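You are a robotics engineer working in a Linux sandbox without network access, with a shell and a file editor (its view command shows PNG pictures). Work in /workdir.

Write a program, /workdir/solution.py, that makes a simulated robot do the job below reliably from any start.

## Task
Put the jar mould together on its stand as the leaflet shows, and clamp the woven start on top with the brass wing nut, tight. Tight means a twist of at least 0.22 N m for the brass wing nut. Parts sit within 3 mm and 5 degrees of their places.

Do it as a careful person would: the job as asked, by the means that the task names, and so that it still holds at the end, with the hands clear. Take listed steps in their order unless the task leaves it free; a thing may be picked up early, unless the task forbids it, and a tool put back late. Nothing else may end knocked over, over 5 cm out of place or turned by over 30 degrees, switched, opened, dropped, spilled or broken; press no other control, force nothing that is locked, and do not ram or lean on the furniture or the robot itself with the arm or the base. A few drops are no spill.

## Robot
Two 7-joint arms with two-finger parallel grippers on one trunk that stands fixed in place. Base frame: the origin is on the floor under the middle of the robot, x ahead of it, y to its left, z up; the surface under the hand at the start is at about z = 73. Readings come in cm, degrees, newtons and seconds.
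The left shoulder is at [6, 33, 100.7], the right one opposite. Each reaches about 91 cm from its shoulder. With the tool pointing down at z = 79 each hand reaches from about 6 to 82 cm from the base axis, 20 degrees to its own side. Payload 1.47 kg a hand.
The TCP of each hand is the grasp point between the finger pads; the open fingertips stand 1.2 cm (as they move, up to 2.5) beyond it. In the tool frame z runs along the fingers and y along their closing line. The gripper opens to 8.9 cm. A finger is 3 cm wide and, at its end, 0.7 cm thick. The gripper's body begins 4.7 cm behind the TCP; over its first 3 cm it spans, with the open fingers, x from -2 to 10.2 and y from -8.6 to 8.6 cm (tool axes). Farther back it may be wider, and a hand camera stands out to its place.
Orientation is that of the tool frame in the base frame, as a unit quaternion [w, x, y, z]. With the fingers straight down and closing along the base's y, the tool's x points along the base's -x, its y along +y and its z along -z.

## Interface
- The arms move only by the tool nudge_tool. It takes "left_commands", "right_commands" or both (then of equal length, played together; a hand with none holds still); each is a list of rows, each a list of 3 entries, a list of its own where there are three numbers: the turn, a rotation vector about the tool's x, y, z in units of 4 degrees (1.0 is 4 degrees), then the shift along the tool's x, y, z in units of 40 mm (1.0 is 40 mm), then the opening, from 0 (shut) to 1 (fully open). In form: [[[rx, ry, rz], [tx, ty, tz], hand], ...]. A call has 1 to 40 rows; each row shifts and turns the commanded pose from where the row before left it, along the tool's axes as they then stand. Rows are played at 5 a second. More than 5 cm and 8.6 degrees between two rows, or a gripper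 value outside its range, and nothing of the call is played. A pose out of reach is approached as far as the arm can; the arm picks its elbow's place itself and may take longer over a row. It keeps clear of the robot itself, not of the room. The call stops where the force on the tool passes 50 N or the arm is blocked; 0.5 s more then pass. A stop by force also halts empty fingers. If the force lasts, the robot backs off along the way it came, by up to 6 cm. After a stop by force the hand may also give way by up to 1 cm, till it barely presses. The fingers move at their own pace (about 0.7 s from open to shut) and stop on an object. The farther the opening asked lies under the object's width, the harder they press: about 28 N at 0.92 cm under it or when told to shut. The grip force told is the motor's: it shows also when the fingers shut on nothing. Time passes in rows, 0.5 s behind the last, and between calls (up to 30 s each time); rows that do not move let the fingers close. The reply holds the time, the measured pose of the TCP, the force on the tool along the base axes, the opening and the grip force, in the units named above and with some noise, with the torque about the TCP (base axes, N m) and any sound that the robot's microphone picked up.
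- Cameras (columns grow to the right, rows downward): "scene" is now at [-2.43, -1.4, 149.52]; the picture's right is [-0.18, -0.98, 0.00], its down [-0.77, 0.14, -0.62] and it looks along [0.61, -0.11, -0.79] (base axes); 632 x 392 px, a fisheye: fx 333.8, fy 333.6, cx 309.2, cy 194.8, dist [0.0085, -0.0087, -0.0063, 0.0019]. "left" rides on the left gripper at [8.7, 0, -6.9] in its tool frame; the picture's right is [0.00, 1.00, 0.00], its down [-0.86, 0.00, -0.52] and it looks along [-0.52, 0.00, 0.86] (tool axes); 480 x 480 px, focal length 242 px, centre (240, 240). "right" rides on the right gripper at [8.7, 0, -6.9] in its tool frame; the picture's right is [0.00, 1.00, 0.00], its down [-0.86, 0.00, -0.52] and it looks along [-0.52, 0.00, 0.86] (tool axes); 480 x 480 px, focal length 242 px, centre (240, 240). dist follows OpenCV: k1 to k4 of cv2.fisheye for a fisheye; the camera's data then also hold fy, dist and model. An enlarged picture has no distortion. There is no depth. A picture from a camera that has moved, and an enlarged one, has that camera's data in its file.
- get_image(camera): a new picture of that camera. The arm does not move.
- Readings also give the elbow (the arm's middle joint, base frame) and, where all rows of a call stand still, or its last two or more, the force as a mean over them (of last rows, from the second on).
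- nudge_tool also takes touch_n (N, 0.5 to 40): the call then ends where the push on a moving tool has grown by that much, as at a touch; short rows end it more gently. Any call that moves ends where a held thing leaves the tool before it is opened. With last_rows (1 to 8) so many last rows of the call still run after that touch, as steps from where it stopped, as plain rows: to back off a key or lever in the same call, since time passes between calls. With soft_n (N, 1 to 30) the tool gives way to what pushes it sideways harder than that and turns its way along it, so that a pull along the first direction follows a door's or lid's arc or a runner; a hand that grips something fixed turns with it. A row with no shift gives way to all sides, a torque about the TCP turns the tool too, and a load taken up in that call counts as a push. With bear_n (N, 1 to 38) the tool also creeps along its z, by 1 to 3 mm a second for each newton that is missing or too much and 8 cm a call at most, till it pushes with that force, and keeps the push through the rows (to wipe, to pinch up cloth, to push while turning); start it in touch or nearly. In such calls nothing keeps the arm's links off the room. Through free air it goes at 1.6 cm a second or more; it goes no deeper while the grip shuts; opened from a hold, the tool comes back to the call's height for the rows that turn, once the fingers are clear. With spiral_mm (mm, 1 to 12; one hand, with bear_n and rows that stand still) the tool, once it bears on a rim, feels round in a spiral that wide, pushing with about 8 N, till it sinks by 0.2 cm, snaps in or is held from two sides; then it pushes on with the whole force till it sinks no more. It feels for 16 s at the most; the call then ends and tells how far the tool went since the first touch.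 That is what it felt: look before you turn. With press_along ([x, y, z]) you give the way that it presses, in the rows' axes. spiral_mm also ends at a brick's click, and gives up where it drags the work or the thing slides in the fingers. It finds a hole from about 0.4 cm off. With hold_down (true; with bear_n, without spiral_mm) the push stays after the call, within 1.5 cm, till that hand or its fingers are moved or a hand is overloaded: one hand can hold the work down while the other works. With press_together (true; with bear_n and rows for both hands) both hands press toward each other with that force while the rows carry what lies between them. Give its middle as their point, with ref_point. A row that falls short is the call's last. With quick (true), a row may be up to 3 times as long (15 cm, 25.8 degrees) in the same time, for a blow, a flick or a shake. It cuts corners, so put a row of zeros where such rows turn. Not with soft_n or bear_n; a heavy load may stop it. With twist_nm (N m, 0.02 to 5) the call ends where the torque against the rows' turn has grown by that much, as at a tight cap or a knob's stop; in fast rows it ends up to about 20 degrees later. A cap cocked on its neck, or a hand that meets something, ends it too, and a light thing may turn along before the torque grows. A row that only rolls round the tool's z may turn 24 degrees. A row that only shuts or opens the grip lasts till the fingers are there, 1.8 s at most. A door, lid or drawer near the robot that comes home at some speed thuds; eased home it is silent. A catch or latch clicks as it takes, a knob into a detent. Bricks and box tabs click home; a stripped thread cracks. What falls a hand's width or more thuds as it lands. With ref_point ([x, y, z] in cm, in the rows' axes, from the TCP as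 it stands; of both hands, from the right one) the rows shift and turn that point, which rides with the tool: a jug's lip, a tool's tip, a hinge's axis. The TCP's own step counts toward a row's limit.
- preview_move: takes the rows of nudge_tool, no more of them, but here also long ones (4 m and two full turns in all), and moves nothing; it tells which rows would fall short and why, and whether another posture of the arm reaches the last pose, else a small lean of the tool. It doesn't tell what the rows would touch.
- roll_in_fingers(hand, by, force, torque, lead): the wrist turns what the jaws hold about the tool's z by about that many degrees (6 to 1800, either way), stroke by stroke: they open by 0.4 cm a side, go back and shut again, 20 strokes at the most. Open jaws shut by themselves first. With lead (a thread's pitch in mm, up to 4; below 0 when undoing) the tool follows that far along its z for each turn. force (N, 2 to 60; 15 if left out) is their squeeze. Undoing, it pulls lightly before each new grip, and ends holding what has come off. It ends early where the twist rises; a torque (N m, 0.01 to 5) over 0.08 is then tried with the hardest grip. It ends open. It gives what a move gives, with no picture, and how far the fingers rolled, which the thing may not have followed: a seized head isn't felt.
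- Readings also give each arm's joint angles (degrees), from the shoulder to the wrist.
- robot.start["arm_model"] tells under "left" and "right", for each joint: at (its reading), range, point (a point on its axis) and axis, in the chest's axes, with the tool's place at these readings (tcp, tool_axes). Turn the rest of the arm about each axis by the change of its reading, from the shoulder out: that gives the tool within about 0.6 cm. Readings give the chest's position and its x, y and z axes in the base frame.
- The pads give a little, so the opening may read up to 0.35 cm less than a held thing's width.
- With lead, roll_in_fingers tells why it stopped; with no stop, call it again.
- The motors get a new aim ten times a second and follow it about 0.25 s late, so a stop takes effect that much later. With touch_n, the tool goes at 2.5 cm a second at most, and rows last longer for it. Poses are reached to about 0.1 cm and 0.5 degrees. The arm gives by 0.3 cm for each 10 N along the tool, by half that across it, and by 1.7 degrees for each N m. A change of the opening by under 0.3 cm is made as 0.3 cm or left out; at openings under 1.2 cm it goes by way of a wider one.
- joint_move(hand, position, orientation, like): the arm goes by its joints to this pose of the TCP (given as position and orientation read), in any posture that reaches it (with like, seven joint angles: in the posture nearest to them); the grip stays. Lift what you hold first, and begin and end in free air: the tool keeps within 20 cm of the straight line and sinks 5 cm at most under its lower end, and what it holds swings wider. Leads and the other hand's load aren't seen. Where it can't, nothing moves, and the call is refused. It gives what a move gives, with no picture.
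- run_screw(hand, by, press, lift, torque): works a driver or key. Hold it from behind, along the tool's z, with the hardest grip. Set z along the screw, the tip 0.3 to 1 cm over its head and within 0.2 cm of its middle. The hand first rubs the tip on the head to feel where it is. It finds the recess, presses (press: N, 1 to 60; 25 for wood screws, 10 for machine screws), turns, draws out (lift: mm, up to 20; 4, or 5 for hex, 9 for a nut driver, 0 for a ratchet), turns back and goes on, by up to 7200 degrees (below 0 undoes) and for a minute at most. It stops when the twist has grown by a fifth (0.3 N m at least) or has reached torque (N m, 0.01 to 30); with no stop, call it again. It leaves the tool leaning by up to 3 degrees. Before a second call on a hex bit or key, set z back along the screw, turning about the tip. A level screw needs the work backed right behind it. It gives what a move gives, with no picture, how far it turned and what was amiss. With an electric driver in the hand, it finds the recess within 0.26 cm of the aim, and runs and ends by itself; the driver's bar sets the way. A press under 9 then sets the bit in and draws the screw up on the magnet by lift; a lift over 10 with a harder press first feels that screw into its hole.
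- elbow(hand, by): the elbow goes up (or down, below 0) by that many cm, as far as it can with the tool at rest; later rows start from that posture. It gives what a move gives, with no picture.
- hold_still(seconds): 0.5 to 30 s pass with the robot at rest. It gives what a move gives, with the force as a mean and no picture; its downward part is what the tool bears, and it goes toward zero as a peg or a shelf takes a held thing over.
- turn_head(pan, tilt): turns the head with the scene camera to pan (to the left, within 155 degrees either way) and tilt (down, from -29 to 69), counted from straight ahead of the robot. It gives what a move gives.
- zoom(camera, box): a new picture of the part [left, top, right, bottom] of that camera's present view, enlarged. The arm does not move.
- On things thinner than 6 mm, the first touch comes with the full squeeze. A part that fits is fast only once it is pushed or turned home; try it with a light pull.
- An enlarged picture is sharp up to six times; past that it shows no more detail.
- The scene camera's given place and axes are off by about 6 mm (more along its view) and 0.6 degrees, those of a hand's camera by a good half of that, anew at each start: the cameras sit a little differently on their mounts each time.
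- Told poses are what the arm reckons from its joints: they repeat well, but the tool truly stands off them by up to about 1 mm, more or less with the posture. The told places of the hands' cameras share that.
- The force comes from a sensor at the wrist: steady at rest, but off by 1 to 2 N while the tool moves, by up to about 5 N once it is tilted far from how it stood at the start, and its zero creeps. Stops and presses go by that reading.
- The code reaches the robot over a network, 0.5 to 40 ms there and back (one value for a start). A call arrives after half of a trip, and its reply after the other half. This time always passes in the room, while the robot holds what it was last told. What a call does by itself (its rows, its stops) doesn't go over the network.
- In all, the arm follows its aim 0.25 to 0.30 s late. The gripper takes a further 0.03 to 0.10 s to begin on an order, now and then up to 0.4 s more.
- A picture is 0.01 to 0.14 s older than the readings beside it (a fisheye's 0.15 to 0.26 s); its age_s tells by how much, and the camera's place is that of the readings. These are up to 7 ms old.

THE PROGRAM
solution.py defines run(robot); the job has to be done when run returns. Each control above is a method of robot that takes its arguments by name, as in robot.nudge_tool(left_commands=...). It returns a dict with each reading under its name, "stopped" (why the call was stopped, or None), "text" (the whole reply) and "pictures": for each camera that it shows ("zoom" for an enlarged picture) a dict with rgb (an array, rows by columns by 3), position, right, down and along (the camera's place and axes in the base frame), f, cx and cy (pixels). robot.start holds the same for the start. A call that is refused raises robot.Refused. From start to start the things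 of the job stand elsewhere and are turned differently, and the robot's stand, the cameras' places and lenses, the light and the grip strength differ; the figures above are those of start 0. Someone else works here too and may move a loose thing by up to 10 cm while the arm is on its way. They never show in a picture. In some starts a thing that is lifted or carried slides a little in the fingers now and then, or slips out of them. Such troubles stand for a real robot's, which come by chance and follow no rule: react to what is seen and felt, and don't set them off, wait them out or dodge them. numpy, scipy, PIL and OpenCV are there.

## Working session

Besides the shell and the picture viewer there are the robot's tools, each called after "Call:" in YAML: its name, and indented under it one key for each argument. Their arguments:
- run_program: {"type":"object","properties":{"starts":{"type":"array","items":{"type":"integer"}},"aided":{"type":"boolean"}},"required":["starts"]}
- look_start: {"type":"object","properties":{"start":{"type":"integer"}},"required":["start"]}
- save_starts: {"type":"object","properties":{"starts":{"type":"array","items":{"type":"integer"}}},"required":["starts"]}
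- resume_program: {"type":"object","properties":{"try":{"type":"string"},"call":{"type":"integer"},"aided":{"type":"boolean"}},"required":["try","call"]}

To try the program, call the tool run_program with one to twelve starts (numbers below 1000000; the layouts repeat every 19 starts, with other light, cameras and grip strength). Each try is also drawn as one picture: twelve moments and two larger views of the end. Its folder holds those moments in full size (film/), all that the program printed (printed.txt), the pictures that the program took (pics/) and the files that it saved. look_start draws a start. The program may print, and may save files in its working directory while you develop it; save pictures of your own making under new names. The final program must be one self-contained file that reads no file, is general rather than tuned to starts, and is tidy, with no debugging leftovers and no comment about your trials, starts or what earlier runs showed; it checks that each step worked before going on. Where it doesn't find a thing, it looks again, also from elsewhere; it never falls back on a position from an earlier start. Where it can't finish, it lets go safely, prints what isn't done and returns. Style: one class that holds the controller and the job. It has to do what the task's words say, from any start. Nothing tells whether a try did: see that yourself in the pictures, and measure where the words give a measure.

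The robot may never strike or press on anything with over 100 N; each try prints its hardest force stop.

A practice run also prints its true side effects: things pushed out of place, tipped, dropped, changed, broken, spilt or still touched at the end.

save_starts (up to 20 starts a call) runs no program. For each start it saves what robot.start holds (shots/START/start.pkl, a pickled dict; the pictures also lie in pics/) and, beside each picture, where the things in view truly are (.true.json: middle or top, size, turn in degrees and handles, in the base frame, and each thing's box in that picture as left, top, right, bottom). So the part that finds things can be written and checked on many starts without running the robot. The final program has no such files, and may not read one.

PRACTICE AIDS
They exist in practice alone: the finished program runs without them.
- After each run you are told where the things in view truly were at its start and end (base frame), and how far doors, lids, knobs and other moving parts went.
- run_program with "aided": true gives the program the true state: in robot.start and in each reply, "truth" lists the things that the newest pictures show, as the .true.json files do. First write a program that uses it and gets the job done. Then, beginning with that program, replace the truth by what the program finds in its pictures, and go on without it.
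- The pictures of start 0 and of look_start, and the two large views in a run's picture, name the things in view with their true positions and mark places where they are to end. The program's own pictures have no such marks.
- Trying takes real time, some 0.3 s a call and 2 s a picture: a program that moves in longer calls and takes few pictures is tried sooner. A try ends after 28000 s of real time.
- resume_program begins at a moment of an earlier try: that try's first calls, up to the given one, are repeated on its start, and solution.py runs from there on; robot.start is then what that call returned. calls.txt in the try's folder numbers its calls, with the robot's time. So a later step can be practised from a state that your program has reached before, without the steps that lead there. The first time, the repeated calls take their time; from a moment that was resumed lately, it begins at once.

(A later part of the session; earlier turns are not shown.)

```bash
cd /workdir && cat src/c_arm.py
```

```text
# ---------------------------------------------------------------- the arms and the room they need

SIDE = {'left': 1, 'right': -1}
SHOULDER = {hand: np.array([6, 33 * side, 100.7]) for hand, side in SIDE.items()}
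WRIST_BACK, WRIST_OFFSET, ARM_LENGTH = 24.7, 7.6, 64.9
MOST_TILT, MOST_ROLL = 92, 158
STAND_OFF = 1.5           # how far from a part the fingertips come to rest
HAND_CAMERA = frame(Y, (-0.857, 0, -0.515), (-0.515, 0, 0.857), (8.7, 0, -6.9))    # in the tool frame

CELL = 0.2
MAP_CORNER, MAP_SHAPE = np.array([0, -100]), (600, 1000)
LEEWAYS = ((0, -0.06), (0.6, 0.6), (1.2, 1.4), (2.4, 3.0))    # sideways and upward, by level

HAND_BODY = surface([box((-2.2, 3.2), (-5.2, 5.2), (-16, -4.7)), box((-5.5, -2), (-1.5, 1.5), (-12.5, -8)),
                     box((8, 11), (-1.4, 1.4), (-10, -6.4)), box((3, 8), (-.5, .5), (-12, -9)),
                     lathe((4, -22), (4, -16))], 1.8)


def tip_reach(gap):
    """How far the fingertips stand beyond the TCP; they swing forward as they shut."""
    return np.sqrt(5.5 ** 2 - (np.asarray(gap) / 2 - 0.9) ** 2) - 3.0


def finger_points(gap, width):
    """Points, in the tool frame, on the room that the fingers sweep in shutting from gap to width."""
    tip, inner, outer = tip_reach(width), width / 2 + 0.1, gap / 2
    section = [(inner, tip), ((inner + outer) / 2 + 0.35, tip), (outer + 0.7, tip),
               (inner, tip - 1.2), (outer + 1.3, tip - 1.2), (outer + 1.3, tip - 2.8),
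               (outer + 1.3, tip - 4.4)]
    knuckle, elbow = 5.5 + 0.35 * gap, -3.6 - 0.37 * gap
    linkage = [(knuckle, elbow), ((knuckle + outer + 1.3) / 2, (elbow + tip - 4.4) / 2)]
    return np.array([(x, side * y, z) for side in (-1, 1)
                     for xs, corners in ((np.linspace(-1.55, 1.55, 6), section), ((-1, 1), linkage))
                     for x in xs for y, z in corners])


def finger_things(tool, gap):
    """The fingers as things that hide others from the hand's camera."""
    things = []
    for side in (-1, 1):
        inner, outer = side * gap / 2, side * (gap / 2 + 1.4)
        bodies = [box((-1.7, 1.7), (inner, outer), (-5, tip_reach(gap) + 0.1)),
                  box((-1.3, 1.3), (inner, side * 9), (-7, -2.5)),
                  box((-2, 3.3), (0, side * 9), (-9, -4.6))]
        things.append(Record(pose=tool, kind=Record(bodies=bodies, centre=np.zeros(3), radius=5.0)))
    return things


def arm_state(hand, at, axis):
    """For tool places and directions: how many cm of reach are left, and the forearm's direction."""
    out = at - WRIST_BACK * axis - SHOULDER[hand]
    along = dot(out, axis)
    across = norm(out - along[..., None] * axis, axis=-1)
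    spare = ARM_LENGTH - np.hypot(across - WRIST_OFFSET, along)
    elbow = np.sqrt(spare.clip(0, 30))[..., None] * np.array([0, 2.8 * SIDE[hand], 3.0])
    return spare, unit(out - elbow)


def coordinates(hand, T):
    """Place, lean and roll of a tool. The roll is 0 in the middle of the last joint's range."""
    axis = T[..., :3, 2]
    _, forearm = arm_state(hand, T[..., :3, 3], axis)
    roll = -np.degrees(np.arctan2(dot(forearm, T[..., :3, 1]), dot(forearm, T[..., :3, 0])))
    lean = unit(axis[..., :2]) * np.radians(angle_between(axis, -Z))[..., None]
    return np.concatenate([T[..., :3, 3], lean, roll[..., None]], -1)


def tool_at(hand, c):
    """The tool poses with these coordinates."""
    tilt = norm(c[..., 3:5], axis=-1, keepdims=True)
    axis = np.concatenate([np.sin(tilt) * unit(c[..., 3:5]), -np.cos(tilt)], -1)
    _, forearm = arm_state(hand, c[..., :3], axis)
    sideways, roll = unit(np.cross(axis, forearm)), np.radians(c[..., 5:])
    x = np.cos(roll) * np.cross(sideways, axis) + np.sin(roll) * sideways
    return frame(x, np.cross(axis, x), axis, c[..., :3])


def distance(a, b):
    """About how far the hand's outer parts move between two sets of coordinates."""
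    change = a - b
    return norm(change[..., :3], axis=-1) + 15 * norm(change[..., 3:5], axis=-1) + 0.15 * abs(change[..., 5])


def between(a, b, step):
    return np.linspace(a, b, int(distance(a, b) / step) + 2)[1:]


def strain(hand, T, least_spare=0.8):
    """What tool poses cost the arm; infinite where it cannot take them."""
    at, axis = T[..., :3, 3], T[..., :3, 2]
    spare, forearm = arm_state(hand, at, axis)
    tilt, bend = angle_between(axis, -Z), angle_between(axis, forearm)
    roll = abs(coordinates(hand, T)[..., 5])
    cost = ((tilt / 32) ** 2 + 0.3 * (3 - spare).clip(0) + (roll - 120).clip(0) / 30
            + (45 - bend).clip(0) / 10 + (bend - 125).clip(0) / 10)
    able = ((spare > least_spare) & (spare < 47) & (tilt < MOST_TILT) & (roll < MOST_ROLL)
            & (bend > 22) & (at[..., 0] - WRIST_BACK * axis[..., 0] > 14))
    return np.where(able, cost, np.inf)


def height_maps(things, table):
    """The height of whatever stands at each place, widened and raised by each level's leeway."""
    heights = np.full(MAP_SHAPE, table, np.float32)
    for thing in things:
        for body in thing.kind.bodies:
            corners = (apply(thing.pose, body.corners)[:, :2] - MAP_CORNER) / CELL
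            low = corners.min(0).clip(0, MAP_SHAPE).astype(int)
            high = (corners.max(0) + 2).clip(0, MAP_SHAPE).astype(int)
            window = slice(low[0], high[0]), slice(low[1], high[1])
            cells = np.moveaxis(np.mgrid[window], 0, -1) * CELL + MAP_CORNER
            planes = body.planes @ inv(thing.pose)
            rise = np.where(abs(planes[:, 2]) < 1e-6, 1e-6, planes[:, 2])
            level = -(cells @ planes[:, :2].T + planes[:, 3]) / rise
            top, bottom = level[..., rise > 0].min(-1), level[..., rise < 0].max(-1)
            heights[window] = np.maximum(heights[window], np.where(top >= bottom, top, table))
    sizes = [2 * round(sideways / CELL) + 1 for sideways, _ in LEEWAYS]
    return np.array([cv2.dilate(heights, cv2.getStructuringElement(cv2.MORPH_ELLIPSE, (size, size)))
                     + upward for size, (_, upward) in zip(sizes, LEEWAYS)])


def room(maps, level, points):
    """How high points are over a level's map."""
    cells = ((points[..., :2] - MAP_CORNER) / CELL + 0.5).clip(0, np.subtract(MAP_SHAPE, 1)).astype(int)
    return points[..., 2] - maps[level, cells[..., 0], cells[..., 1]]


def least_room(maps, level, poses, points):
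    """For each of a stack of poses, the least room under a set of points that rides with it."""
    to_cells = np.diag([1 / CELL, 1 / CELL, 1, 1])[:3] @ pose((*(CELL / 2 - MAP_CORNER), 0))
    rows = np.swapaxes(to_cells @ poses, 0, 1).astype(np.float32)
    i, j, z = rows @ np.c_[points, np.ones(len(points))].T.astype(np.float32)
    cells = i.clip(0, MAP_SHAPE[0] - 1).astype(np.int32) + np.int32(MAP_SHAPE[0] * level)[..., None]
    cells = cells * MAP_SHAPE[1] + j.clip(0, MAP_SHAPE[1] - 1).astype(np.int32)
    return (z - maps.take(cells)).min(1)


def is_free(maps, level, hand, tools, points):
    """For a stack of tool poses: whether these points of fingers and load, the hand and the arm have room."""
    level = np.broadcast_to(level, len(tools))
    free = least_room(maps, level, tools, points) > 0
    left = np.flatnonzero(free)
    for chunk in np.array_split(left, len(left) // 300 + 1):
        T = tools[chunk]
        _, forearm = arm_state(hand, T[:, :3, 3], T[:, :3, 2])
        link = unit(forearm - dot(forearm, T[:, :3, 2])[:, None] * T[:, :3, 2])
        wrist = apply(T, -WRIST_BACK * Z)
        arm = np.stack([wrist - offset * link - back * forearm for offset, back in (
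            (0, 0), (4, 0), (8, 0), (8, 4), (8, 8), (8, 12), (8, 16))], 1)
        free[chunk] = ((least_room(maps, level[chunk].clip(1), T, HAND_BODY) > 0)
                       & (room(maps, 3, arm).min(1) > 4))
    return free


def waypoints(ends):
    """Coordinates that a route may pass: round each end, and scattered between the ends."""
    chance, count = np.random.default_rng(0), 700
    around = np.vstack([ring(5, z, range(0, 360, 45)) for z in (1, 5)]
                       + [z * Z for z in (2, 5, 9, 14, 20)])
    progress = chance.uniform(-0.15, 1.15, (count, 1)) + np.outer(chance.normal(0, 0.3, count),
                                                                  (0, 0, 0, 1, 1, 1))
    scatter = chance.normal(0, (9, 9, 7, 0.1, 0.1, 8), (count, 6)) * chance.uniform(0.1, 1.3, (count, 1))
    scatter[:, 2] = abs(scatter[:, 2])
    return np.vstack([end + np.c_[around, 0 * around] for end in ends]
                     + [ends[0] + progress.clip(0, 1) * (ends[1] - ends[0]) + scatter])


def route_with_leeway(maps, hand, start, goal, gap, load, wish):
    """Closely spaced tool poses from start to goal, or None.

    Away from its ends the route keeps the leeway of the level wished for. A load is carried low.
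    """
    ends, points = coordinates(hand, np.array([start, goal])), np.vstack([finger_points(gap, gap), load])
    levels = [is_free(maps, np.arange(4), hand, np.array([T] * 4), points).sum() - 1 for T in (start, goal)]

    def passable(c):
        tools, near = tool_at(hand, c), distance(c[:, None], ends)
        level = (levels + near / 4.5).min(1).clip(0, wish).astype(int)
        able = np.isfinite(strain(hand, tools, 0.4)) | (near[:, 0] < 5)
        return able & (is_free(maps, level, hand, tools, points) | (near.min(1) < 0.8))

    nodes = waypoints(ends)
    nodes = np.vstack([ends[0], nodes[passable(nodes)][:250], ends[1]])
    lengths = distance(nodes[:, None], nodes) + 3
    if len(load):
        height = least_room(maps, np.zeros(len(nodes)), tool_at(hand, nodes), load)
        lengths *= 1 + (height[:, None] + height).clip(0) / 40
    ahead, cost, came_from = 1.4 * lengths[-1], np.full(len(nodes), np.inf), {}
    cost[0], lengths[:, 0] = 0, np.inf
    for _ in range(2500):
        offers = cost[:, None] + lengths + ahead
        i, j = np.unravel_index(offers.argmin(), offers.shape)
        if np.isinf(offers[i, j]):
            break
        if all(passable(between(nodes[i], nodes[j], step)).all() for step in (3.0, 0.8)):
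            cost[j], came_from[j] = cost[i] + lengths[i, j], i
            lengths[:, j] = np.inf
        elif j < len(nodes) - 1:
            ahead[j] += 3
        lengths[i, j] = np.inf
        if np.isfinite(cost[-1]):
            legs = []
            while j:
                legs.insert(0, between(nodes[came_from[j]], nodes[j], 2.6))
                j = came_from[j]
            return tool_at(hand, np.vstack([part for leg in legs for part in (leg, leg[-1])]))
    return None


def find_route(maps, hand, start, goal, gap, load):
    """A route with ample leeway if there is one, else one with little, else None."""
    routes = (route_with_leeway(maps, hand, start, goal, gap, load, wish)
              for wish in (2 if len(load) else 3, 1))
    return next((route for route in routes if route is not None), None)


def rows_through(start, poses, opening, step, turn):
    """Rows for nudge_tool that lead from a pose through others in straight lines."""
    rows = []
    for goal in poses:
        shift, rotation = goal[:3, 3] - start[:3, 3], turn_between(start, goal)
        count = int(max(norm(shift) / step, norm(rotation) / turn)) + 1
        for k in range(count):
            axes = pose(turn=rotation * k / count)[:3, :3] @ start[:3, :3]
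            rows.append([(rotation @ axes / count / 4).tolist(), (shift @ axes / count / 4).tolist(),
                         float(opening)])
        start = goal
    return rows


# ---------------------------------------------------------------- grips

def list_grips(kind):
    """All the sound ways to hold a kind of part, as tool poses in the part's frame, with their costs."""
    cloud, found = surface(kind.bodies, 0.2), []
    asides, depths = (a.ravel() for a in np.meshgrid(np.arange(-2, 3) * 0.55, np.arange(0.07, 1.7, 0.13)))
    for family, way in enumerate(kind.pinches):
        middle, tip = way.points.mean(0), tip_reach(way.width)
        sag = kind.weight * np.cross(way.closing, cloud.mean(0) - middle)
        for lean in (0, 10, -10, 20, -20, 30, -30, 45, -45, 58, -58, 75, -75, 90, -90):
            approach = apply(pose(turn=lean * way.closing), -Z)
            base = frame(np.cross(way.closing, approach), way.closing, approach, middle)
            points, contacts = apply(inv(base), cloud), apply(inv(base), way.points)
            beside = points[(abs(points[:, 1]) > way.width / 2 + 0.12) & (abs(points[:, 1]) < way.gap / 2 + 1.4)]
            for aside, depth in zip(asides, depths):
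                inward = np.minimum(1.45 - abs(contacts[:, 0] - aside), depth - contacts[:, 2])
                covered = (np.min if way.all_needed else np.mean)((0.3 + 1.6 * inward).clip(0, 1))
                blocked = ((abs(beside[:, 0] - aside) < 1.62) & (beside[:, 2] < depth + 0.1)).any()
                if covered < 0.3 or blocked or points[:, 2].min() < depth - tip - 4.2:
                    continue
                tool = base @ pose((aside, 0, depth - tip))
                cost = way.cost + 4 * (1 - covered) ** 2 + 0.15 * abs(aside) + 0.1 * abs(depth - 0.8)
                within = points[(abs(points[:, 0] - aside) < 2) & (abs(points[:, 1]) < way.gap / 2 + 1)]
                for flip in (0, 180) if kind.symmetry == 1 or middle[1] else (0,):
                    found.append((tool @ pose(turn=flip * Z), cost, way.width, way.gap,
                                  depth - within[:, 2].min(), way.squeeze, 1000 * family + 5 * lean + flip // 180,
                                  lean == 0 and abs(aside) < 0.1 and family == 0, sag))
    keys = 'tool', 'cost', 'width', 'gap', 'depth', 'squeeze', 'group', 'plain', 'sag'
    return Record(**dict(zip(keys, map(np.array, zip(*found)))))


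def twins(kind, T):
    """The poses in which a part looks the same as in this one."""
    return np.array([T @ pose(turn=a * Z) for a in np.arange(kind.symmetry) * 360 / kind.symmetry])


def grip_costs(maps, hand, grips, poses, manner):
    """What it costs to have each grip on a part in each of these poses; by grip and pose.

    The hand must be able to come and go along its axis, and to take the part along its way. The
    part's weight should not swing it round between the pads.
    """
    costs = strain(hand, poses @ grips.tool[:, None]) + (grips.sag @ poses[:, 2, :3].T / 3) ** 2
    for width, gap in np.unique(np.c_[grips.width, grips.gap], axis=0):
        fingers = finger_points(gap, width) * (1.1, 1, 1)
        rows, columns = np.nonzero(np.isfinite(costs) & (grips.width[:, None] == width))
        tools = poses[columns] @ grips.tool[rows]
        back = -tools[:, :3, 2] * (grips.depth[rows, None] + STAND_OFF)
        shifts = [manner.slack * Z + share * back for share in (0, 0.5, 1)]
        shifts += [offset_from(poses[columns], offset) for offset in manner.way]
        cost = costs[rows, columns]
        for shift in shifts:
            left = np.flatnonzero(np.isfinite(cost))
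            T = moved(tools[left], shift[left])
            cost[left] = np.where(is_free(maps, 0, hand, T, fingers),
                                  np.maximum(cost[left], strain(hand, T)), np.inf)
        for level in (0, 1):
            cost += 0.4 * (least_room(maps, level, tools, fingers) < 0)
        costs[rows, columns] = cost
    return costs


def offset_from(T, offset):
    """A step of a part's way in base axes: so far along the part's x, and so high."""
    return offset[0] * T[..., :3, 0] + offset[1] * Z


def lift_from(maps, part):
    """How far up a part has to go to be clear of what it stands in."""
    return max(2.5, 0.8 - room(maps, 0, apply(part.pose, part.kind.cloud)).min())


def best_of_groups(grips, costs):
    """Which grip of each sort is the cheapest."""
    order = np.argsort(costs)
    order = order[np.isfinite(costs[order])]
    return order[np.unique(grips.group[order], return_index=True)[1]]
```

```bash
cd /workdir && cat src/b_vision.py
```

```text
# ---------------------------------------------------------------- pictures

# Brightness and two differences of colour; the colours count more, so that shadows count less.
CHANNELS = np.array([[.33, .33, .33], [1, -1, 0], [0, .7, -.7]], np.float32)


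def make_view(picture, camera, mount, error, fingers):
    """A picture made ready for matching. error is the camera's correction in its mount's axes."""
    rgb = picture['rgb'].astype(np.float32)
    logs = np.log(cv2.GaussianBlur(rgb, (0, 0), 1.5) + 6)
    tint = logs[..., :2] - logs[..., 1:]
    green = (tint[..., 0] < -0.08) & (tint[..., 1] > -0.05)
    table = np.median(tint[green], axis=0) if green.mean() > 0.01 else np.array([-0.25, 0.12])
    return Record(image=cv2.GaussianBlur(np.sqrt(rgb) @ CHANNELS.T, (0, 0), 0.8), tint=tint - table,
                  told=camera_pose(picture), f=picture['f'], size=np.array(rgb.shape[1::-1]),
                  middle=np.array([picture['cx'], picture['cy']]), camera=camera, mount=mount,
                  error=error, nudge=np.zeros(6), fingers=fingers, likeness={})


def camera_pose(picture):
    return frame(*(np.array(picture[key], float) for key in ('right', 'down', 'along', 'position')))


def eye_of(view):
    error = view.error + view.nudge
    return view.mount @ pose(error[:3], error[3:]) @ inv(view.mount) @ view.told


def project(view, points):
    local = apply(inv(eye_of(view)), points)
    return view.middle + view.f * local[..., :2] / np.maximum(local[..., 2:], 0.5)


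def ray_point(view, pixels, z):
    """Where the rays through pixels are at the height z."""
    eye = eye_of(view)
    rays = (pixels - view.middle) / view.f @ eye[:3, :2].T + eye[:3, 2]
    return eye[:3, 3] + rays * (z - eye[2, 3]) / np.minimum(rays[..., 2:], -0.05)


def pixels_per_cm(view, point):
    return view.f / max(apply(inv(eye_of(view)), point)[2], 1)


def in_picture(view, pixels):
    return ((pixels > 3) & (pixels < view.size - 4)).all(-1)


def most_central(views, point):
    return min(views, key=lambda view: norm(project(view, point) / view.size - 0.5))


def sample(image, pixels):
    return cv2.remap(image, pixels.astype(np.float32), None, cv2.INTER_LINEAR,
                     borderMode=cv2.BORDER_REPLICATE)


def likeness(kind, view, point):
    """How like a kind each pixel looks, from 0 to 1: by its colour or, if it has none, its stripes."""
    if kind.name not in view.likeness:
        if kind.colour is None:
            window = np.ones((int(0.8 * pixels_per_cm(view, point)) | 1,) * 2)
            light, dark = (cv2.morphologyEx(view.image[..., 0], operation, window)
                           for operation in (cv2.MORPH_CLOSE, cv2.MORPH_OPEN))
            amount = (7.5 - 10 * dark / (light + 1)).clip(0, 1)
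        else:
            off = (view.tint - view.tint.clip(*np.transpose(kind.colour))) / 0.05
            amount = np.exp(-0.5 * dot(off, off))
        view.likeness[kind.name] = amount.astype(np.float32)
    return view.likeness[kind.name]


def shows_table(view, points):
    """At which points a view shows the bare table."""
    pixels = project(view, points)
    return in_picture(view, pixels) & (abs(sample(view.tint, pixels)).max(-1) < 0.12)


def in_sight(thing, points, eye, others):
    """Which of these points of a thing none of the others hides from the eye."""
    seen = np.ones(len(points), bool)
    line = centre_of(thing) - eye
    for other in others:
        aside = centre_of(other) - eye
        aside -= line * np.clip(aside @ line / (line @ line), 0, 1)
        if other is not thing and norm(aside) < other.kind.radius + thing.kind.radius:
            local = apply(inv(other.pose), np.vstack([eye, points]))
            for body in other.kind.bodies:
                seen &= ~hides(body, local[1:], local[0], other.kind.radius / 60)
    return seen


def facing(kind, points, eye):
    """Which of these points the thing itself does not hide, all in its own frame."""
    return ~np.any([hides(body, points, eye, 0.02) for body in kind.bodies], axis=0)


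def outline(thing, view, others, count):
    """About so many points on the edges that a thing shows in a view."""
    kind, eye = thing.kind, eye_of(view)[:3, 3]
    local = apply(inv(thing.pose), eye)
    sight = local - kind.ends[:, 0]
    one, other = dot(kind.one, sight) > 0, dot(kind.other, sight) > 0
    rims, creases = kind.ends[one != other], kind.ends[one & other & (dot(kind.one, kind.other) < .8)]
    ends = np.vstack([creases, rims, kind.lines])
    along = ends[:, 1] - ends[:, 0]
    total = np.cumsum(norm(along, axis=1))
    marks = (np.arange(count) + 0.5) * total[-1] / count
    which = np.searchsorted(total, marks)
    points = ends[which, 1] - unit(along[which]) * (total[which] - marks)[:, None]
    shown = facing(kind, points, local)
    points, which = apply(thing.pose, points[shown]), which[shown]
    planes = unit(np.cross(along[which] @ thing.pose[:3, :3].T, points - eye))
    pixels, beside = project(view, np.array([points, points + 0.01 * planes]))
    ahead = unit(project(view, points + 0.01 * along[which] @ thing.pose[:3, :3].T) - pixels)
    normals = ahead[:, ::-1] * (1, -1)
    seen = in_picture(view, pixels) & in_sight(thing, points, eye, others + view.fingers)
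    return Record(points=points[seen], pixels=pixels[seen], normals=normals[seen],
                  planes=(planes * 0.01 / (dot(beside - pixels, normals)[:, None] + 1e-9))[seen],
                  weights=np.where(which[seen] < len(creases), 0.4, 1.0), share=seen.sum() / max(len(seen), 1))


def skin_pixels(thing, view, others):
    """Pixels on the surface that a thing shows in a view."""
    kind, eye = thing.kind, eye_of(view)[:3, 3]
    points = kind.skin[::len(kind.skin) // 120 + 1]
    points = apply(thing.pose, points[facing(kind, points, apply(inv(thing.pose), eye))])
    pixels = project(view, points)
    return pixels[in_picture(view, pixels) & in_sight(thing, points, eye, others + view.fingers)]


def edge_offsets(view, edges, reach):
    """How many pixels across each edge point the picture has an edge, and where it has one."""
    steps = np.arange(-reach - 1.5, reach + 1.6, 0.5)
    across = edges.pixels[:, None] + steps[:, None] * edges.normals[:, None]
    tangents = edges.normals[:, None, ::-1] * (1, -1)
    profiles = sum(sample(view.image, across + side * tangents) for side in (-1.5, 0, 1.5)) / 3
    slopes = norm(profiles[:, 2:] - profiles[:, :-2], axis=2)
    before, here, after, steps = slopes[:, :-2], slopes[:, 1:-1], slopes[:, 2:], steps[2:-2]
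    peaks = (here >= before) & (here > after) & (here > 0.14)
    best = (peaks * np.minimum(here, 0.8) * np.exp(-(steps / reach) ** 2)).argmax(1)
    chosen = np.arange(len(best)), best
    bend = (before - 2 * here + after)[chosen] - 1e-9
    return steps[best] + 0.25 * (before - after)[chosen] / bend, peaks[chosen]


def quality(thing, view, others, trust=0.0):
    """How well a view bears out a thing's pose and, as far as that is not trusted, its colour; 0 to 1."""
    edges, skin = outline(thing, view, others, 240), skin_pixels(thing, view, others)
    if len(edges.pixels) < 12 or len(skin) < 4:
        return 0.0
    near = max(1.2, thing.kind.radius * pixels_per_cm(view, centre_of(thing)) / 70)
    offsets, found = edge_offsets(view, edges, 2 * near)
    support = np.average(found & (abs(offsets) < near), weights=edges.weights)
    colour = sample(likeness(thing.kind, view, centre_of(thing)), skin[None]).mean()
    return np.prod(np.minimum(1, [support / thing.kind.clarity, trust + colour / thing.kind.fill,
                                  edges.share / 0.4]))


def belief(thing, shift, turn, axes=np.eye(4)):
    """That a thing is where it is thought to be, give or take so much along and about these axes."""
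    spread = np.concatenate([np.broadcast_to(shift, 3), np.broadcast_to(turn, 3)])
    both = np.kron(np.eye(2), axes[:3, :3])
    return Record(thing=thing, pose=thing.pose, firmness=both @ np.diag(spread ** -2.0) @ both.T)


def fit(beliefs, views, others, shares=(0.1, 0.05, 0.025, 0.012), wobble=0.001, cameras=()):
    """Moves things onto the edges in the views, looking less far for an edge in each round.

    Each view's own camera may shift and turn by about wobble, and the named cameras' errors are
    worked out as well.
    """
    corrections = [view.nudge for view in views]
    corrections += [next(v.error for v in views if v.camera == camera) for camera in cameras]
    spreads = [wobble] * len(views) + [0.6] * len(cameras)
    count = len(beliefs) + len(corrections)
    slots = [slice(6 * i, 6 * i + 6) for i in range(count)]
    for share in shares:
        rows, offsets, widths = [np.zeros((0, 6 * count))], [[]], [[]]
        for view in views:
            for slot, thing in zip(slots, (b.thing for b in beliefs)):
                size = thing.kind.radius * pixels_per_cm(view, centre_of(thing))
                edges = outline(thing, view, others, int(np.clip(3 * size, 60, 400)))
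                if len(edges.pixels) < 6:
                    continue
                reach = np.clip(share * size, 1.5 + 25 * share, 2 + 160 * share)
                offset, found = edge_offsets(view, edges, reach)
                points, planes = edges.points[found], edges.planes[found]
                planes = planes / dot(planes, planes)[:, None]
                row = np.zeros((len(points), 6 * count))
                row[:, slot] = np.c_[planes, np.radians(np.cross(points - centre_of(thing), planes))]
                axes, lever = view.mount[:3, :3], points - view.mount[:3, 3]
                for other, correction in zip(slots[len(beliefs):], corrections):
                    if correction is view.nudge or correction is view.error:
                        row[:, other] = -np.c_[planes @ axes, np.radians(np.cross(lever, planes)) @ axes]
                rows.append(row)
                offsets.append(offset[found])
                widths.append(np.full(len(points), reach / 3))
        rows, offsets, widths = map(np.concatenate, (rows, offsets, widths))
        firmness, drift = np.zeros((6 * count, 6 * count)), np.zeros(6 * count)
        for slot, b in zip(slots, beliefs):
            firmness[slot, slot] = b.firmness
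            drift[slot] = np.r_[centre_of(b.thing) - apply(b.pose, b.thing.kind.centre),
                                turn_between(b.pose, b.thing.pose)]
        for slot, correction, spread in zip(slots[len(beliefs):], corrections, spreads):
            firmness[slot, slot], drift[slot] = np.eye(6) / spread ** 2, correction
        step = np.zeros(6 * count)
        for _ in range(5):
            weights = 0.25 / (widths ** 2 + (offsets - rows @ step) ** 2)
            step = np.linalg.solve(rows.T @ (rows * weights[:, None]) + firmness,
                                   rows.T @ (weights * offsets) - firmness @ drift)
        for slot, thing in zip(slots, (b.thing for b in beliefs)):
            thing.pose = moved(turned(thing.pose, step[slot][3:], centre_of(thing)), step[slot][:3])
        for slot, correction in zip(slots[len(beliefs):], corrections):
            correction += step[slot]


def edge_maps(view, middle, half, scale):
    """Around a pixel, at a reduced scale: how clear an edge runs in each of eight directions."""
    steps = np.arange(-half, half + 1) / scale
    pixels = middle + np.stack(np.meshgrid(steps, steps), -1)
    image = sample(cv2.GaussianBlur(view.image, (0, 0), 0.45 / scale), pixels)
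    down, right = np.gradient(image, axis=(0, 1))
    total = dot(down, down) + dot(right, right) + 0.18 ** 2
    maps = []
    for cos, sin, _ in map(heading, np.arange(8) * 22.5):
        slope = cos * right + sin * down
        clear = (dot(slope, slope) / total).astype(np.float32) ** 3
        maps.append(cv2.GaussianBlur(cv2.dilate(clear, np.ones((2, 2))), (0, 0), 1.0))
    return np.array(maps) - 0.7 * np.mean(maps, axis=0), pixels


def map_windows(maps, pixels, layers, reach):
    """For points given from the maps' middle, the maps' values at every shift within reach."""
    windows = sliding_window_view(maps, (2 * reach + 1,) * 2, axis=(1, 2))
    u, v = np.clip(np.round(pixels + maps.shape[1] // 2 - reach), 0, windows.shape[1] - 1).astype(int).T
    return windows[layers, v, u]


def directions(normals):
    return np.round(np.degrees(np.arctan2(normals[:, 1], normals[:, 0])) / 22.5).astype(int) % 8


def match(kind, poses, view, others, within):
    """Slides each pose sideways, within so many cm, to where it suits a view best; best first."""
    centre = np.mean([apply(T, kind.centre) for T in poses], axis=0)
    middle, per_cm = project(view, centre), pixels_per_cm(view, centre)
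    scale = min(1.0, 36 / (kind.radius * per_cm))
    reach = int(within * per_cm * scale) + 1
    maps, pixels = edge_maps(view, middle, reach + int(1.5 * kind.radius * per_cm * scale), scale)
    colour = sample(likeness(kind, view, centre), pixels)[None]
    matches = []
    for T in poses:
        thing = Record(kind=kind, pose=T)
        edges, skin = outline(thing, view, others, 110), skin_pixels(thing, view, others)
        if len(edges.pixels) < 10 or len(skin) < 4:
            continue
        scores = map_windows(maps, (edges.pixels - middle) * scale, directions(edges.normals), reach)
        scores = np.tensordot(edges.weights, scores, 1) / (edges.weights.sum() + 8)
        scores += 2 * kind.fill ** 2 * map_windows(colour, (skin - middle) * scale, 0, reach).mean(0)
        shift = (np.array(np.unravel_index(scores.argmax(), scores.shape))[::-1] - reach) / scale
        old = centre_of(thing)
        new = ray_point(view, project(view, old) + shift, old[2])
        matches.append((scores.max(), moved(T, new - old)))
    return sorted(matches, key=lambda m: -m[0])


def line_up(view, things):
    """Turns a view's camera until the things' edges fall on the picture's, all at once."""
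    edges = [outline(thing, view, things, 120) for thing in things]
    pixels, normals = (np.vstack([getattr(e, key) for e in edges]) for key in ('pixels', 'normals'))
    scale, reach = min(1, 240 / view.f), 24
    maps, _ = edge_maps(view, view.size / 2, reach + int(view.size.max() * scale / 2), scale)
    scores = map_windows(maps, (pixels - view.size / 2) * scale, directions(normals), reach).sum(0)
    down, right = (np.array(np.unravel_index(scores.argmax(), scores.shape)) - reach) / scale
    view.nudge[3:] += np.degrees([down / view.f, -right / view.f, 0])


def coloured_spots(kind, view, others, area, count):
    """The pixels over an area around which a view shows most of a kind's colour, unexplained."""
    table = area.corners[:, 2].mean()
    middle = ray_point(view, view.size / 2, table + 2)
    amount = likeness(kind, view, middle).copy()
    for other in [other for other in others if looks_alike(kind, other.kind)] + view.fingers:
        for body in other.kind.bodies:
            pixels = project(view, apply(other.pose, body.corners)).clip(-3000, 3000)
            hull = cv2.convexHull(pixels.round().astype(np.int32))
            cv2.polylines(cv2.fillConvexPoly(amount, hull, 0), [hull], True, 0, 7)
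    amount = cv2.resize(amount, None, fx=.25, fy=.25, interpolation=cv2.INTER_AREA)
    pixels = 4 * np.stack(np.indices(amount.shape)[::-1], -1) + 1.5
    amount *= inside(area, ray_point(view, pixels, table))
    size = kind.radius * pixels_per_cm(view, middle)
    amount, spots = cv2.GaussianBlur(amount, (0, 0), size / 7), []
    for _ in range(count):
        _, most, _, (column, row) = cv2.minMaxLoc(amount)
        if most < 0.03:
            break
        spots.append(pixels[row, column])
        cv2.circle(amount, (column, row), int(size / 4) + 1, 0, -1)
    return spots


def looks_alike(kind, other):
    return (other is LEAFLET or other.colour is kind.colour
            or {kind.colour, other.colour} == {WOOD, REDWOOD})


def bare_table(views, table):
    """A grid of places on the table, and which of them the views show bare."""
    places = np.moveaxis(np.mgrid[10:110, -90:90, table:table + 0.5][..., 0], 0, -1)
    bare = np.any([shows_table(view, places) for view in views], axis=0).astype(np.uint8)
    _, patches = cv2.connectedComponents(cv2.morphologyEx(bare, cv2.MORPH_OPEN, np.ones((3, 3))))
    return places, patches == np.bincount(patches[bare > 0], minlength=2)[1:].argmax() + 1


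def clashes(thing, others):
    """Whether a thing would be in the same place as one of the others."""
    centre, kind = centre_of(thing), thing.kind
    sunk = np.zeros(len(kind.cloud), bool)
    for other in others:
        if other.kind.colour is kind.colour and norm(centre_of(other) - centre) < 1.2:
            return True
        if norm(centre_of(other) - centre) < other.kind.radius + kind.radius:
            points = apply(inv(other.pose) @ thing.pose, kind.cloud)
            sunk |= np.any([inside(body, points, 0.7) for body in other.kind.bodies], axis=0)
    return sunk.mean() > 0.15


def sightings(kind, view, others, places, poses, within, tries=4):
    """Fits of a kind near these places (on what it would rest), each with its quality; best first."""
    matches = []
    for place in places:
        around = [moved(T, place - apply(T, kind.centre) * (1, 1, 0)) for T in poses]
        matches += match(kind, around, view, others, within)[:tries]
    found = []
    for _, T in sorted(matches, key=lambda m: -m[0])[:3 * tries]:
        thing = Record(kind=kind, pose=T)
        fit([belief(thing, (2, 2, 0.6), (4, 4, 10))], [view], others)
        if not clashes(thing, others):
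            found.append((quality(thing, view, others), thing.pose))
    return sorted(found, key=lambda f: -f[0])


def landing(view, pixel, maps, height):
    """Where the ray through a pixel first comes within a height of whatever stands there."""
    ray = np.linspace(ray_point(view, pixel, maps.min() + 22), ray_point(view, pixel, maps.min()), 200)
    return ray[np.argmax(room(maps, 0, ray) < height)]


def in_depth(kind, T, view, other_view, others):
    """Slides a pose along one view's line of sight to where it suits another view."""
    centre = apply(T, kind.centre)
    ray = unit(centre - eye_of(view)[:3, 3])
    for _, slid in match(kind, [T], other_view, others, 5):
        point = apply(slid, kind.centre)
        other_ray = unit(point - eye_of(other_view)[:3, 3])
        across = ray - other_ray * (ray @ other_ray)
        return moved(T, ray * ((point - centre) @ across) / (across @ across + 0.01))
    return T


def tipped(kind, T):
    """The pose tipped about its middle in many directions, by less and by more."""
    turns = unit(patch((-1, -1, -1), (1, 1, 1), 3))
    return [turned(T, angle * turn, apply(T, kind.centre)) for angle in (11, 24) for turn in turns]
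```

```bash
cd /workdir && cat sub.py lg.sh data.py t18.py; sed -n 1,62p src/z_debug.py | cut -c1-260
```

```text
def sub(f,a,b,n=1):
    f={'a':'src/a_models.py','b':'src/b_vision.py','c':'src/c_arm.py','d':'src/d_job.py','z':'src/z_debug.py'}.get(f,f)
    s=open(f).read(); assert s.count(a)==n,(f,a,s.count(a)); open(f,'w').write(s.replace(a,b))
def between(f,a,b,new):
    f={'a':'src/a_models.py','b':'src/b_vision.py','c':'src/c_arm.py','d':'src/d_job.py','z':'src/z_debug.py'}.get(f,f)
    s=open(f).read(); assert s.count(a)==1,(f,a,s.count(a)); i=s.index(a); j=s.index(b,i+1) if b else len(s)
    open(f,'w').write(s[:i]+new+s[j:])
#!/bin/bash
# lg.sh rundir from-pattern lines
sed -n "/$2/,\$p" runs/$1/log.txt | sed 's/   */ /g; s/\. /./g; s/\[ /[/g' | cut -c1-${4:-200} | head -${3:-100}
from lib import *
import re,ast
def cases(tag,runs):
    out=[]
    for r in runs:
        if not os.path.exists(r+'/log.txt'): continue
        P=dict(zip([int(l.split()[0]) for l in open(r+'/calls.txt') if 'zoom' in l or 'get_image' in l],sorted(glob.glob(r+'/pics/*.png'),key=lambda f:int(os.path.basename(f).split('_')[0]))[3:]))
        L=open(r+'/log.txt').read().split('\n'); hand=None; err=None
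        for l in L:
            if l.startswith('calibrated'): err=ast.literal_eval(l[l.index('{'):l.index('}')+1])
            if l.startswith('PICK'): hand='left' if ' left group' in l else 'right'
            m=re.match(r'\s+refit \[(\d+) .*? (d\d+) q (\S+) .* at \[(.*?)\] TRUE (\[.*?\]) yaw (\S+) tilt (\S+)',l)
            if m and os.path.exists(f'{r}/{m[2]}_{tag}.jpg') and int(m[1]) in P:
                v=load(P[int(m[1])],None,np.array(err[hand]),hand)
                out.append(Record(run=r,n=int(m[1]),v=v,true=np.array(ast.literal_eval(m[5])),tilt=float(m[7]),yaw=float(m[6]),got=np.array(m[4].split(),float),q=float(m[3])))
    return out
KINDS={k.name:k for k in (*PARTS,STAND,RACK,BOARD,PEG,LEAFLET)}
def pics(r):
    return dict(zip([int(l.split()[0]) for l in open(r+'/calls.txt') if 'zoom' in l or 'get_image' in l],sorted(glob.glob(r+'/pics/*.png'),key=lambda f:int(os.path.basename(f).split('_')[0]))[3:]))
def state(r,n=None):
    fs=sorted(glob.glob(r+'/state*.pkl'),key=lambda f:int(re.findall(r'(\d+)\.pkl',f)[0]))
    s=pickle.load(open(fs[0] if n is None else f'{r}/state{n}.pkl','rb')); s['things']=[Record(kind=KINDS[k],pose=T) for k,T in s['things']]; return Record(**s)
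def calib_views(r):
    P=pics(r); s=state(r); ks=sorted(P); mount=camera_pose(picture(P[ks[0]]))
    V=[load(P[k],mount,s.errors['scene']) for k in ks[1:5]]
    V+=[load(P[k],None,s.errors[h],h) for h,kk in (('left',ks[5:13]),('right',ks[13:21])) for k in kk]
    return s,V
from data import *
class R: start={'left_finger_gap':8.9,'right_finger_gap':8.9}
B=MouldBuilder(R)
def restore(r,n):
    s=state(r,n); P=pics(r); ks=sorted(P); mount=camera_pose(picture(P[ks[0]]))
    B.things=s.things; B.table=s.table; B.holes=s.holes; B.errors=s.errors; B.stand=B.all_of(STAND)[0]; B.lay_out_seats()
    B.tiles=[load(P[k],mount,s.errors['scene']) for k in ks[1:4]]
    places,bare=bare_table(B.tiles,B.table); B.area=solid(np.vstack([places[bare]-Z,places[bare]+Z])); return P,mount
f=lambda v:np.round(v,1).tolist()
if __name__=='__main__':
  for r,n,k in (('runs/030_start13',91,WIDE),('runs/030_start13',447,NARROW),('runs/030_start13',500,NARROW)):
    restore(r,n); part=min(B.all_of(k),key=lambda p:p.pose[2,2]); B.pushed_at=[]
    for rep in range(3):
        t=time.time(); D=B.drags(part); d=D[0]
        print(n,len(D),round(time.time()-t),'c',f(centre_of(part)),d.hand,round(d.cost,1),'tip',f(d.tip),'shift',f(d.shift),'axis',f(d.tool[:3,2]),'end',f(apply(d.end,k.centre)),f(d.end[:3,2])); B.pushed_at.append(d.tip)
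  P,mount=restore('runs/030_start15',794)
  ks=[k for k in sorted(P) if k>773][:3]; B.tiles=[load(P[k],mount,B.errors['scene']) for k in sorted(P) if k>773 and 'zoom' in P[k]][:3]
  B.things=B.others(*B.all_of(CORE)); t=time.time()
  for q,T in B.search(CORE,B.tiles,resting_poses(CORE,CORE.rests,15),B.things)[:6]: print(round(q,2),f(apply(T,CORE.centre)))
  print(time.time()-t)


FORCE = {}
from collections import Counter
import time as _time, pickle as _pickle
_log = open('log.txt', 'w')
def log(*a):
    print(*a, file=_log, flush=True)
def _draw(v, things, k=1):
    im = np.ascontiguousarray(v.rgb[..., ::-1]).copy()
    for t in things:
        for u, w in outline(t, v, [x for x in _B.things if x.pose is not t.pose], 500).pixels: im[int(round(w)), int(round(u))] = (255, 255, 0)
    return im
_make_view = make_view
def make_view(picture, *a):
    v = _make_view(picture, *a); v.rgb = picture['rgb']; return v
def _p(T):
    f = lambda v, n: ','.join('%g' % (round(x, n) + 0) for x in v)
    return '(%s) ' % f(T[:3, 3], 2) + ('yaw%.0f' % np.degrees(np.arctan2(T[1, 0], T[0, 0])) if T[2, 2] > .998 else 'z(%s) x(%s)' % (f(T[:3, 2], 2), f(T[:3, 0], 2)))
_NAMES = {'wide stave': 'wide', 'narrow stave': 'narrow', 'core': 'core', 'hoop': 'neck hoop', 'woven start': 'woven jar', 'wing nut': 'wing nut'}
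class Debug(MouldBuilder):
    n = 0; calls = 0; quiet = False
    def t(self): return '[%d %.0fs]' % (self.calls, self.state['time'])
    def call(self, control, **kw):
        self.calls += 1
        r = super().call(control, **kw)
        if r.get('stopped'):
            h = 'left' if 'left_commands' in kw else 'right'
            log('     stop', self.t(), r['stopped'][11:60].replace(' hand): the force on the tool', ''), r[h + '_finger_gap'], self.held.part.pose[:3, 3].round(2) if self.held else r[h + '_position'])
        for l in r['text'].split('\n'):
            if 'out of reach' in l: h = l.split()[0]; log('     SHORT', self.t(), h, l[l.index('('):][:90], r[h + '_position'], r[h + '_joint angles'], r[h + '_elbow'])
        if 'sound' in r['text'] or 'hear' in r['text']: log('     SOUND', self.t(), [l for l in r['text'].split('\n') if 'sound' in l or 'hear' in l])
        if r.get('truth') and r['truth'] is not getattr(self, 'truth', None):
            self.truth = r['truth']; self.seen = getattr(self, 'seen', {})
            for t in self.truth:
                if any(k in t['name'] for k in ('core', 'neck hoop', 'woven jar', 'wing nut')):
                    old = self.seen.get(t['name']); self.seen[t['name']] = t['centre']
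                    if old and norm(np.subtract(old, t['centre'])) > 1 and not (self.held and _NAMES[self.held.part.kind.name] in t['name']): log('     MOVED', self.t(), t['name'], old, t['centre'], t['tilt'])
        return r
    def in_reach(self, hand, goals):
        self.calls += 1
        ok = super().in_reach(hand, goals)
        if not ok: log('     not in reach', hand, coordinates(hand, np.array(goals)).round(2).tolist())
        return ok
    def true(self, thing):
        c = [t for t in getattr(self, 'truth', []) if _NAMES.get(thing.kind.name, '?') in t['name']]
        if not c: return ''
        t = min(c, key=lambda t: norm(t['centre'] - centre_of(thing)))
        return 'TRUE %s yaw %s tilt %s' % (t['centre'], t['yaw'], t['tilt'])
    def save(self, tag, views, things):
        self.n += 1
        cv2.imwrite('d%03d_%s.jpg' % (self.n, tag), np.hstack([cv2.resize(_draw(v, things), (480, 480)) for v in views]))
        return 'd%03d' % self.n
    def refit(self, thing, views, *a):
        b = thing.pose; q = super().refit(thing, views, *a)
        if not self.quiet:
            log('   refit', self.t(), self.save(thing.kind.name[:4], views, [thing]), 'q %.2f' % q, 'd', (centre_of(thing) - apply(b, thing.kind.centre)).round(2), turn_between(b, thing.pose).round(1), 'at', thing.pose[:3, 3].round(2), self.true(thing))
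        return q
    def hand_view(self, *a):
        self.last_views = getattr(self, 'last_views', [])[-1:] + [super().hand_view(*a)]
        return self.last_views[-1]
    def inspect(self, part):
```

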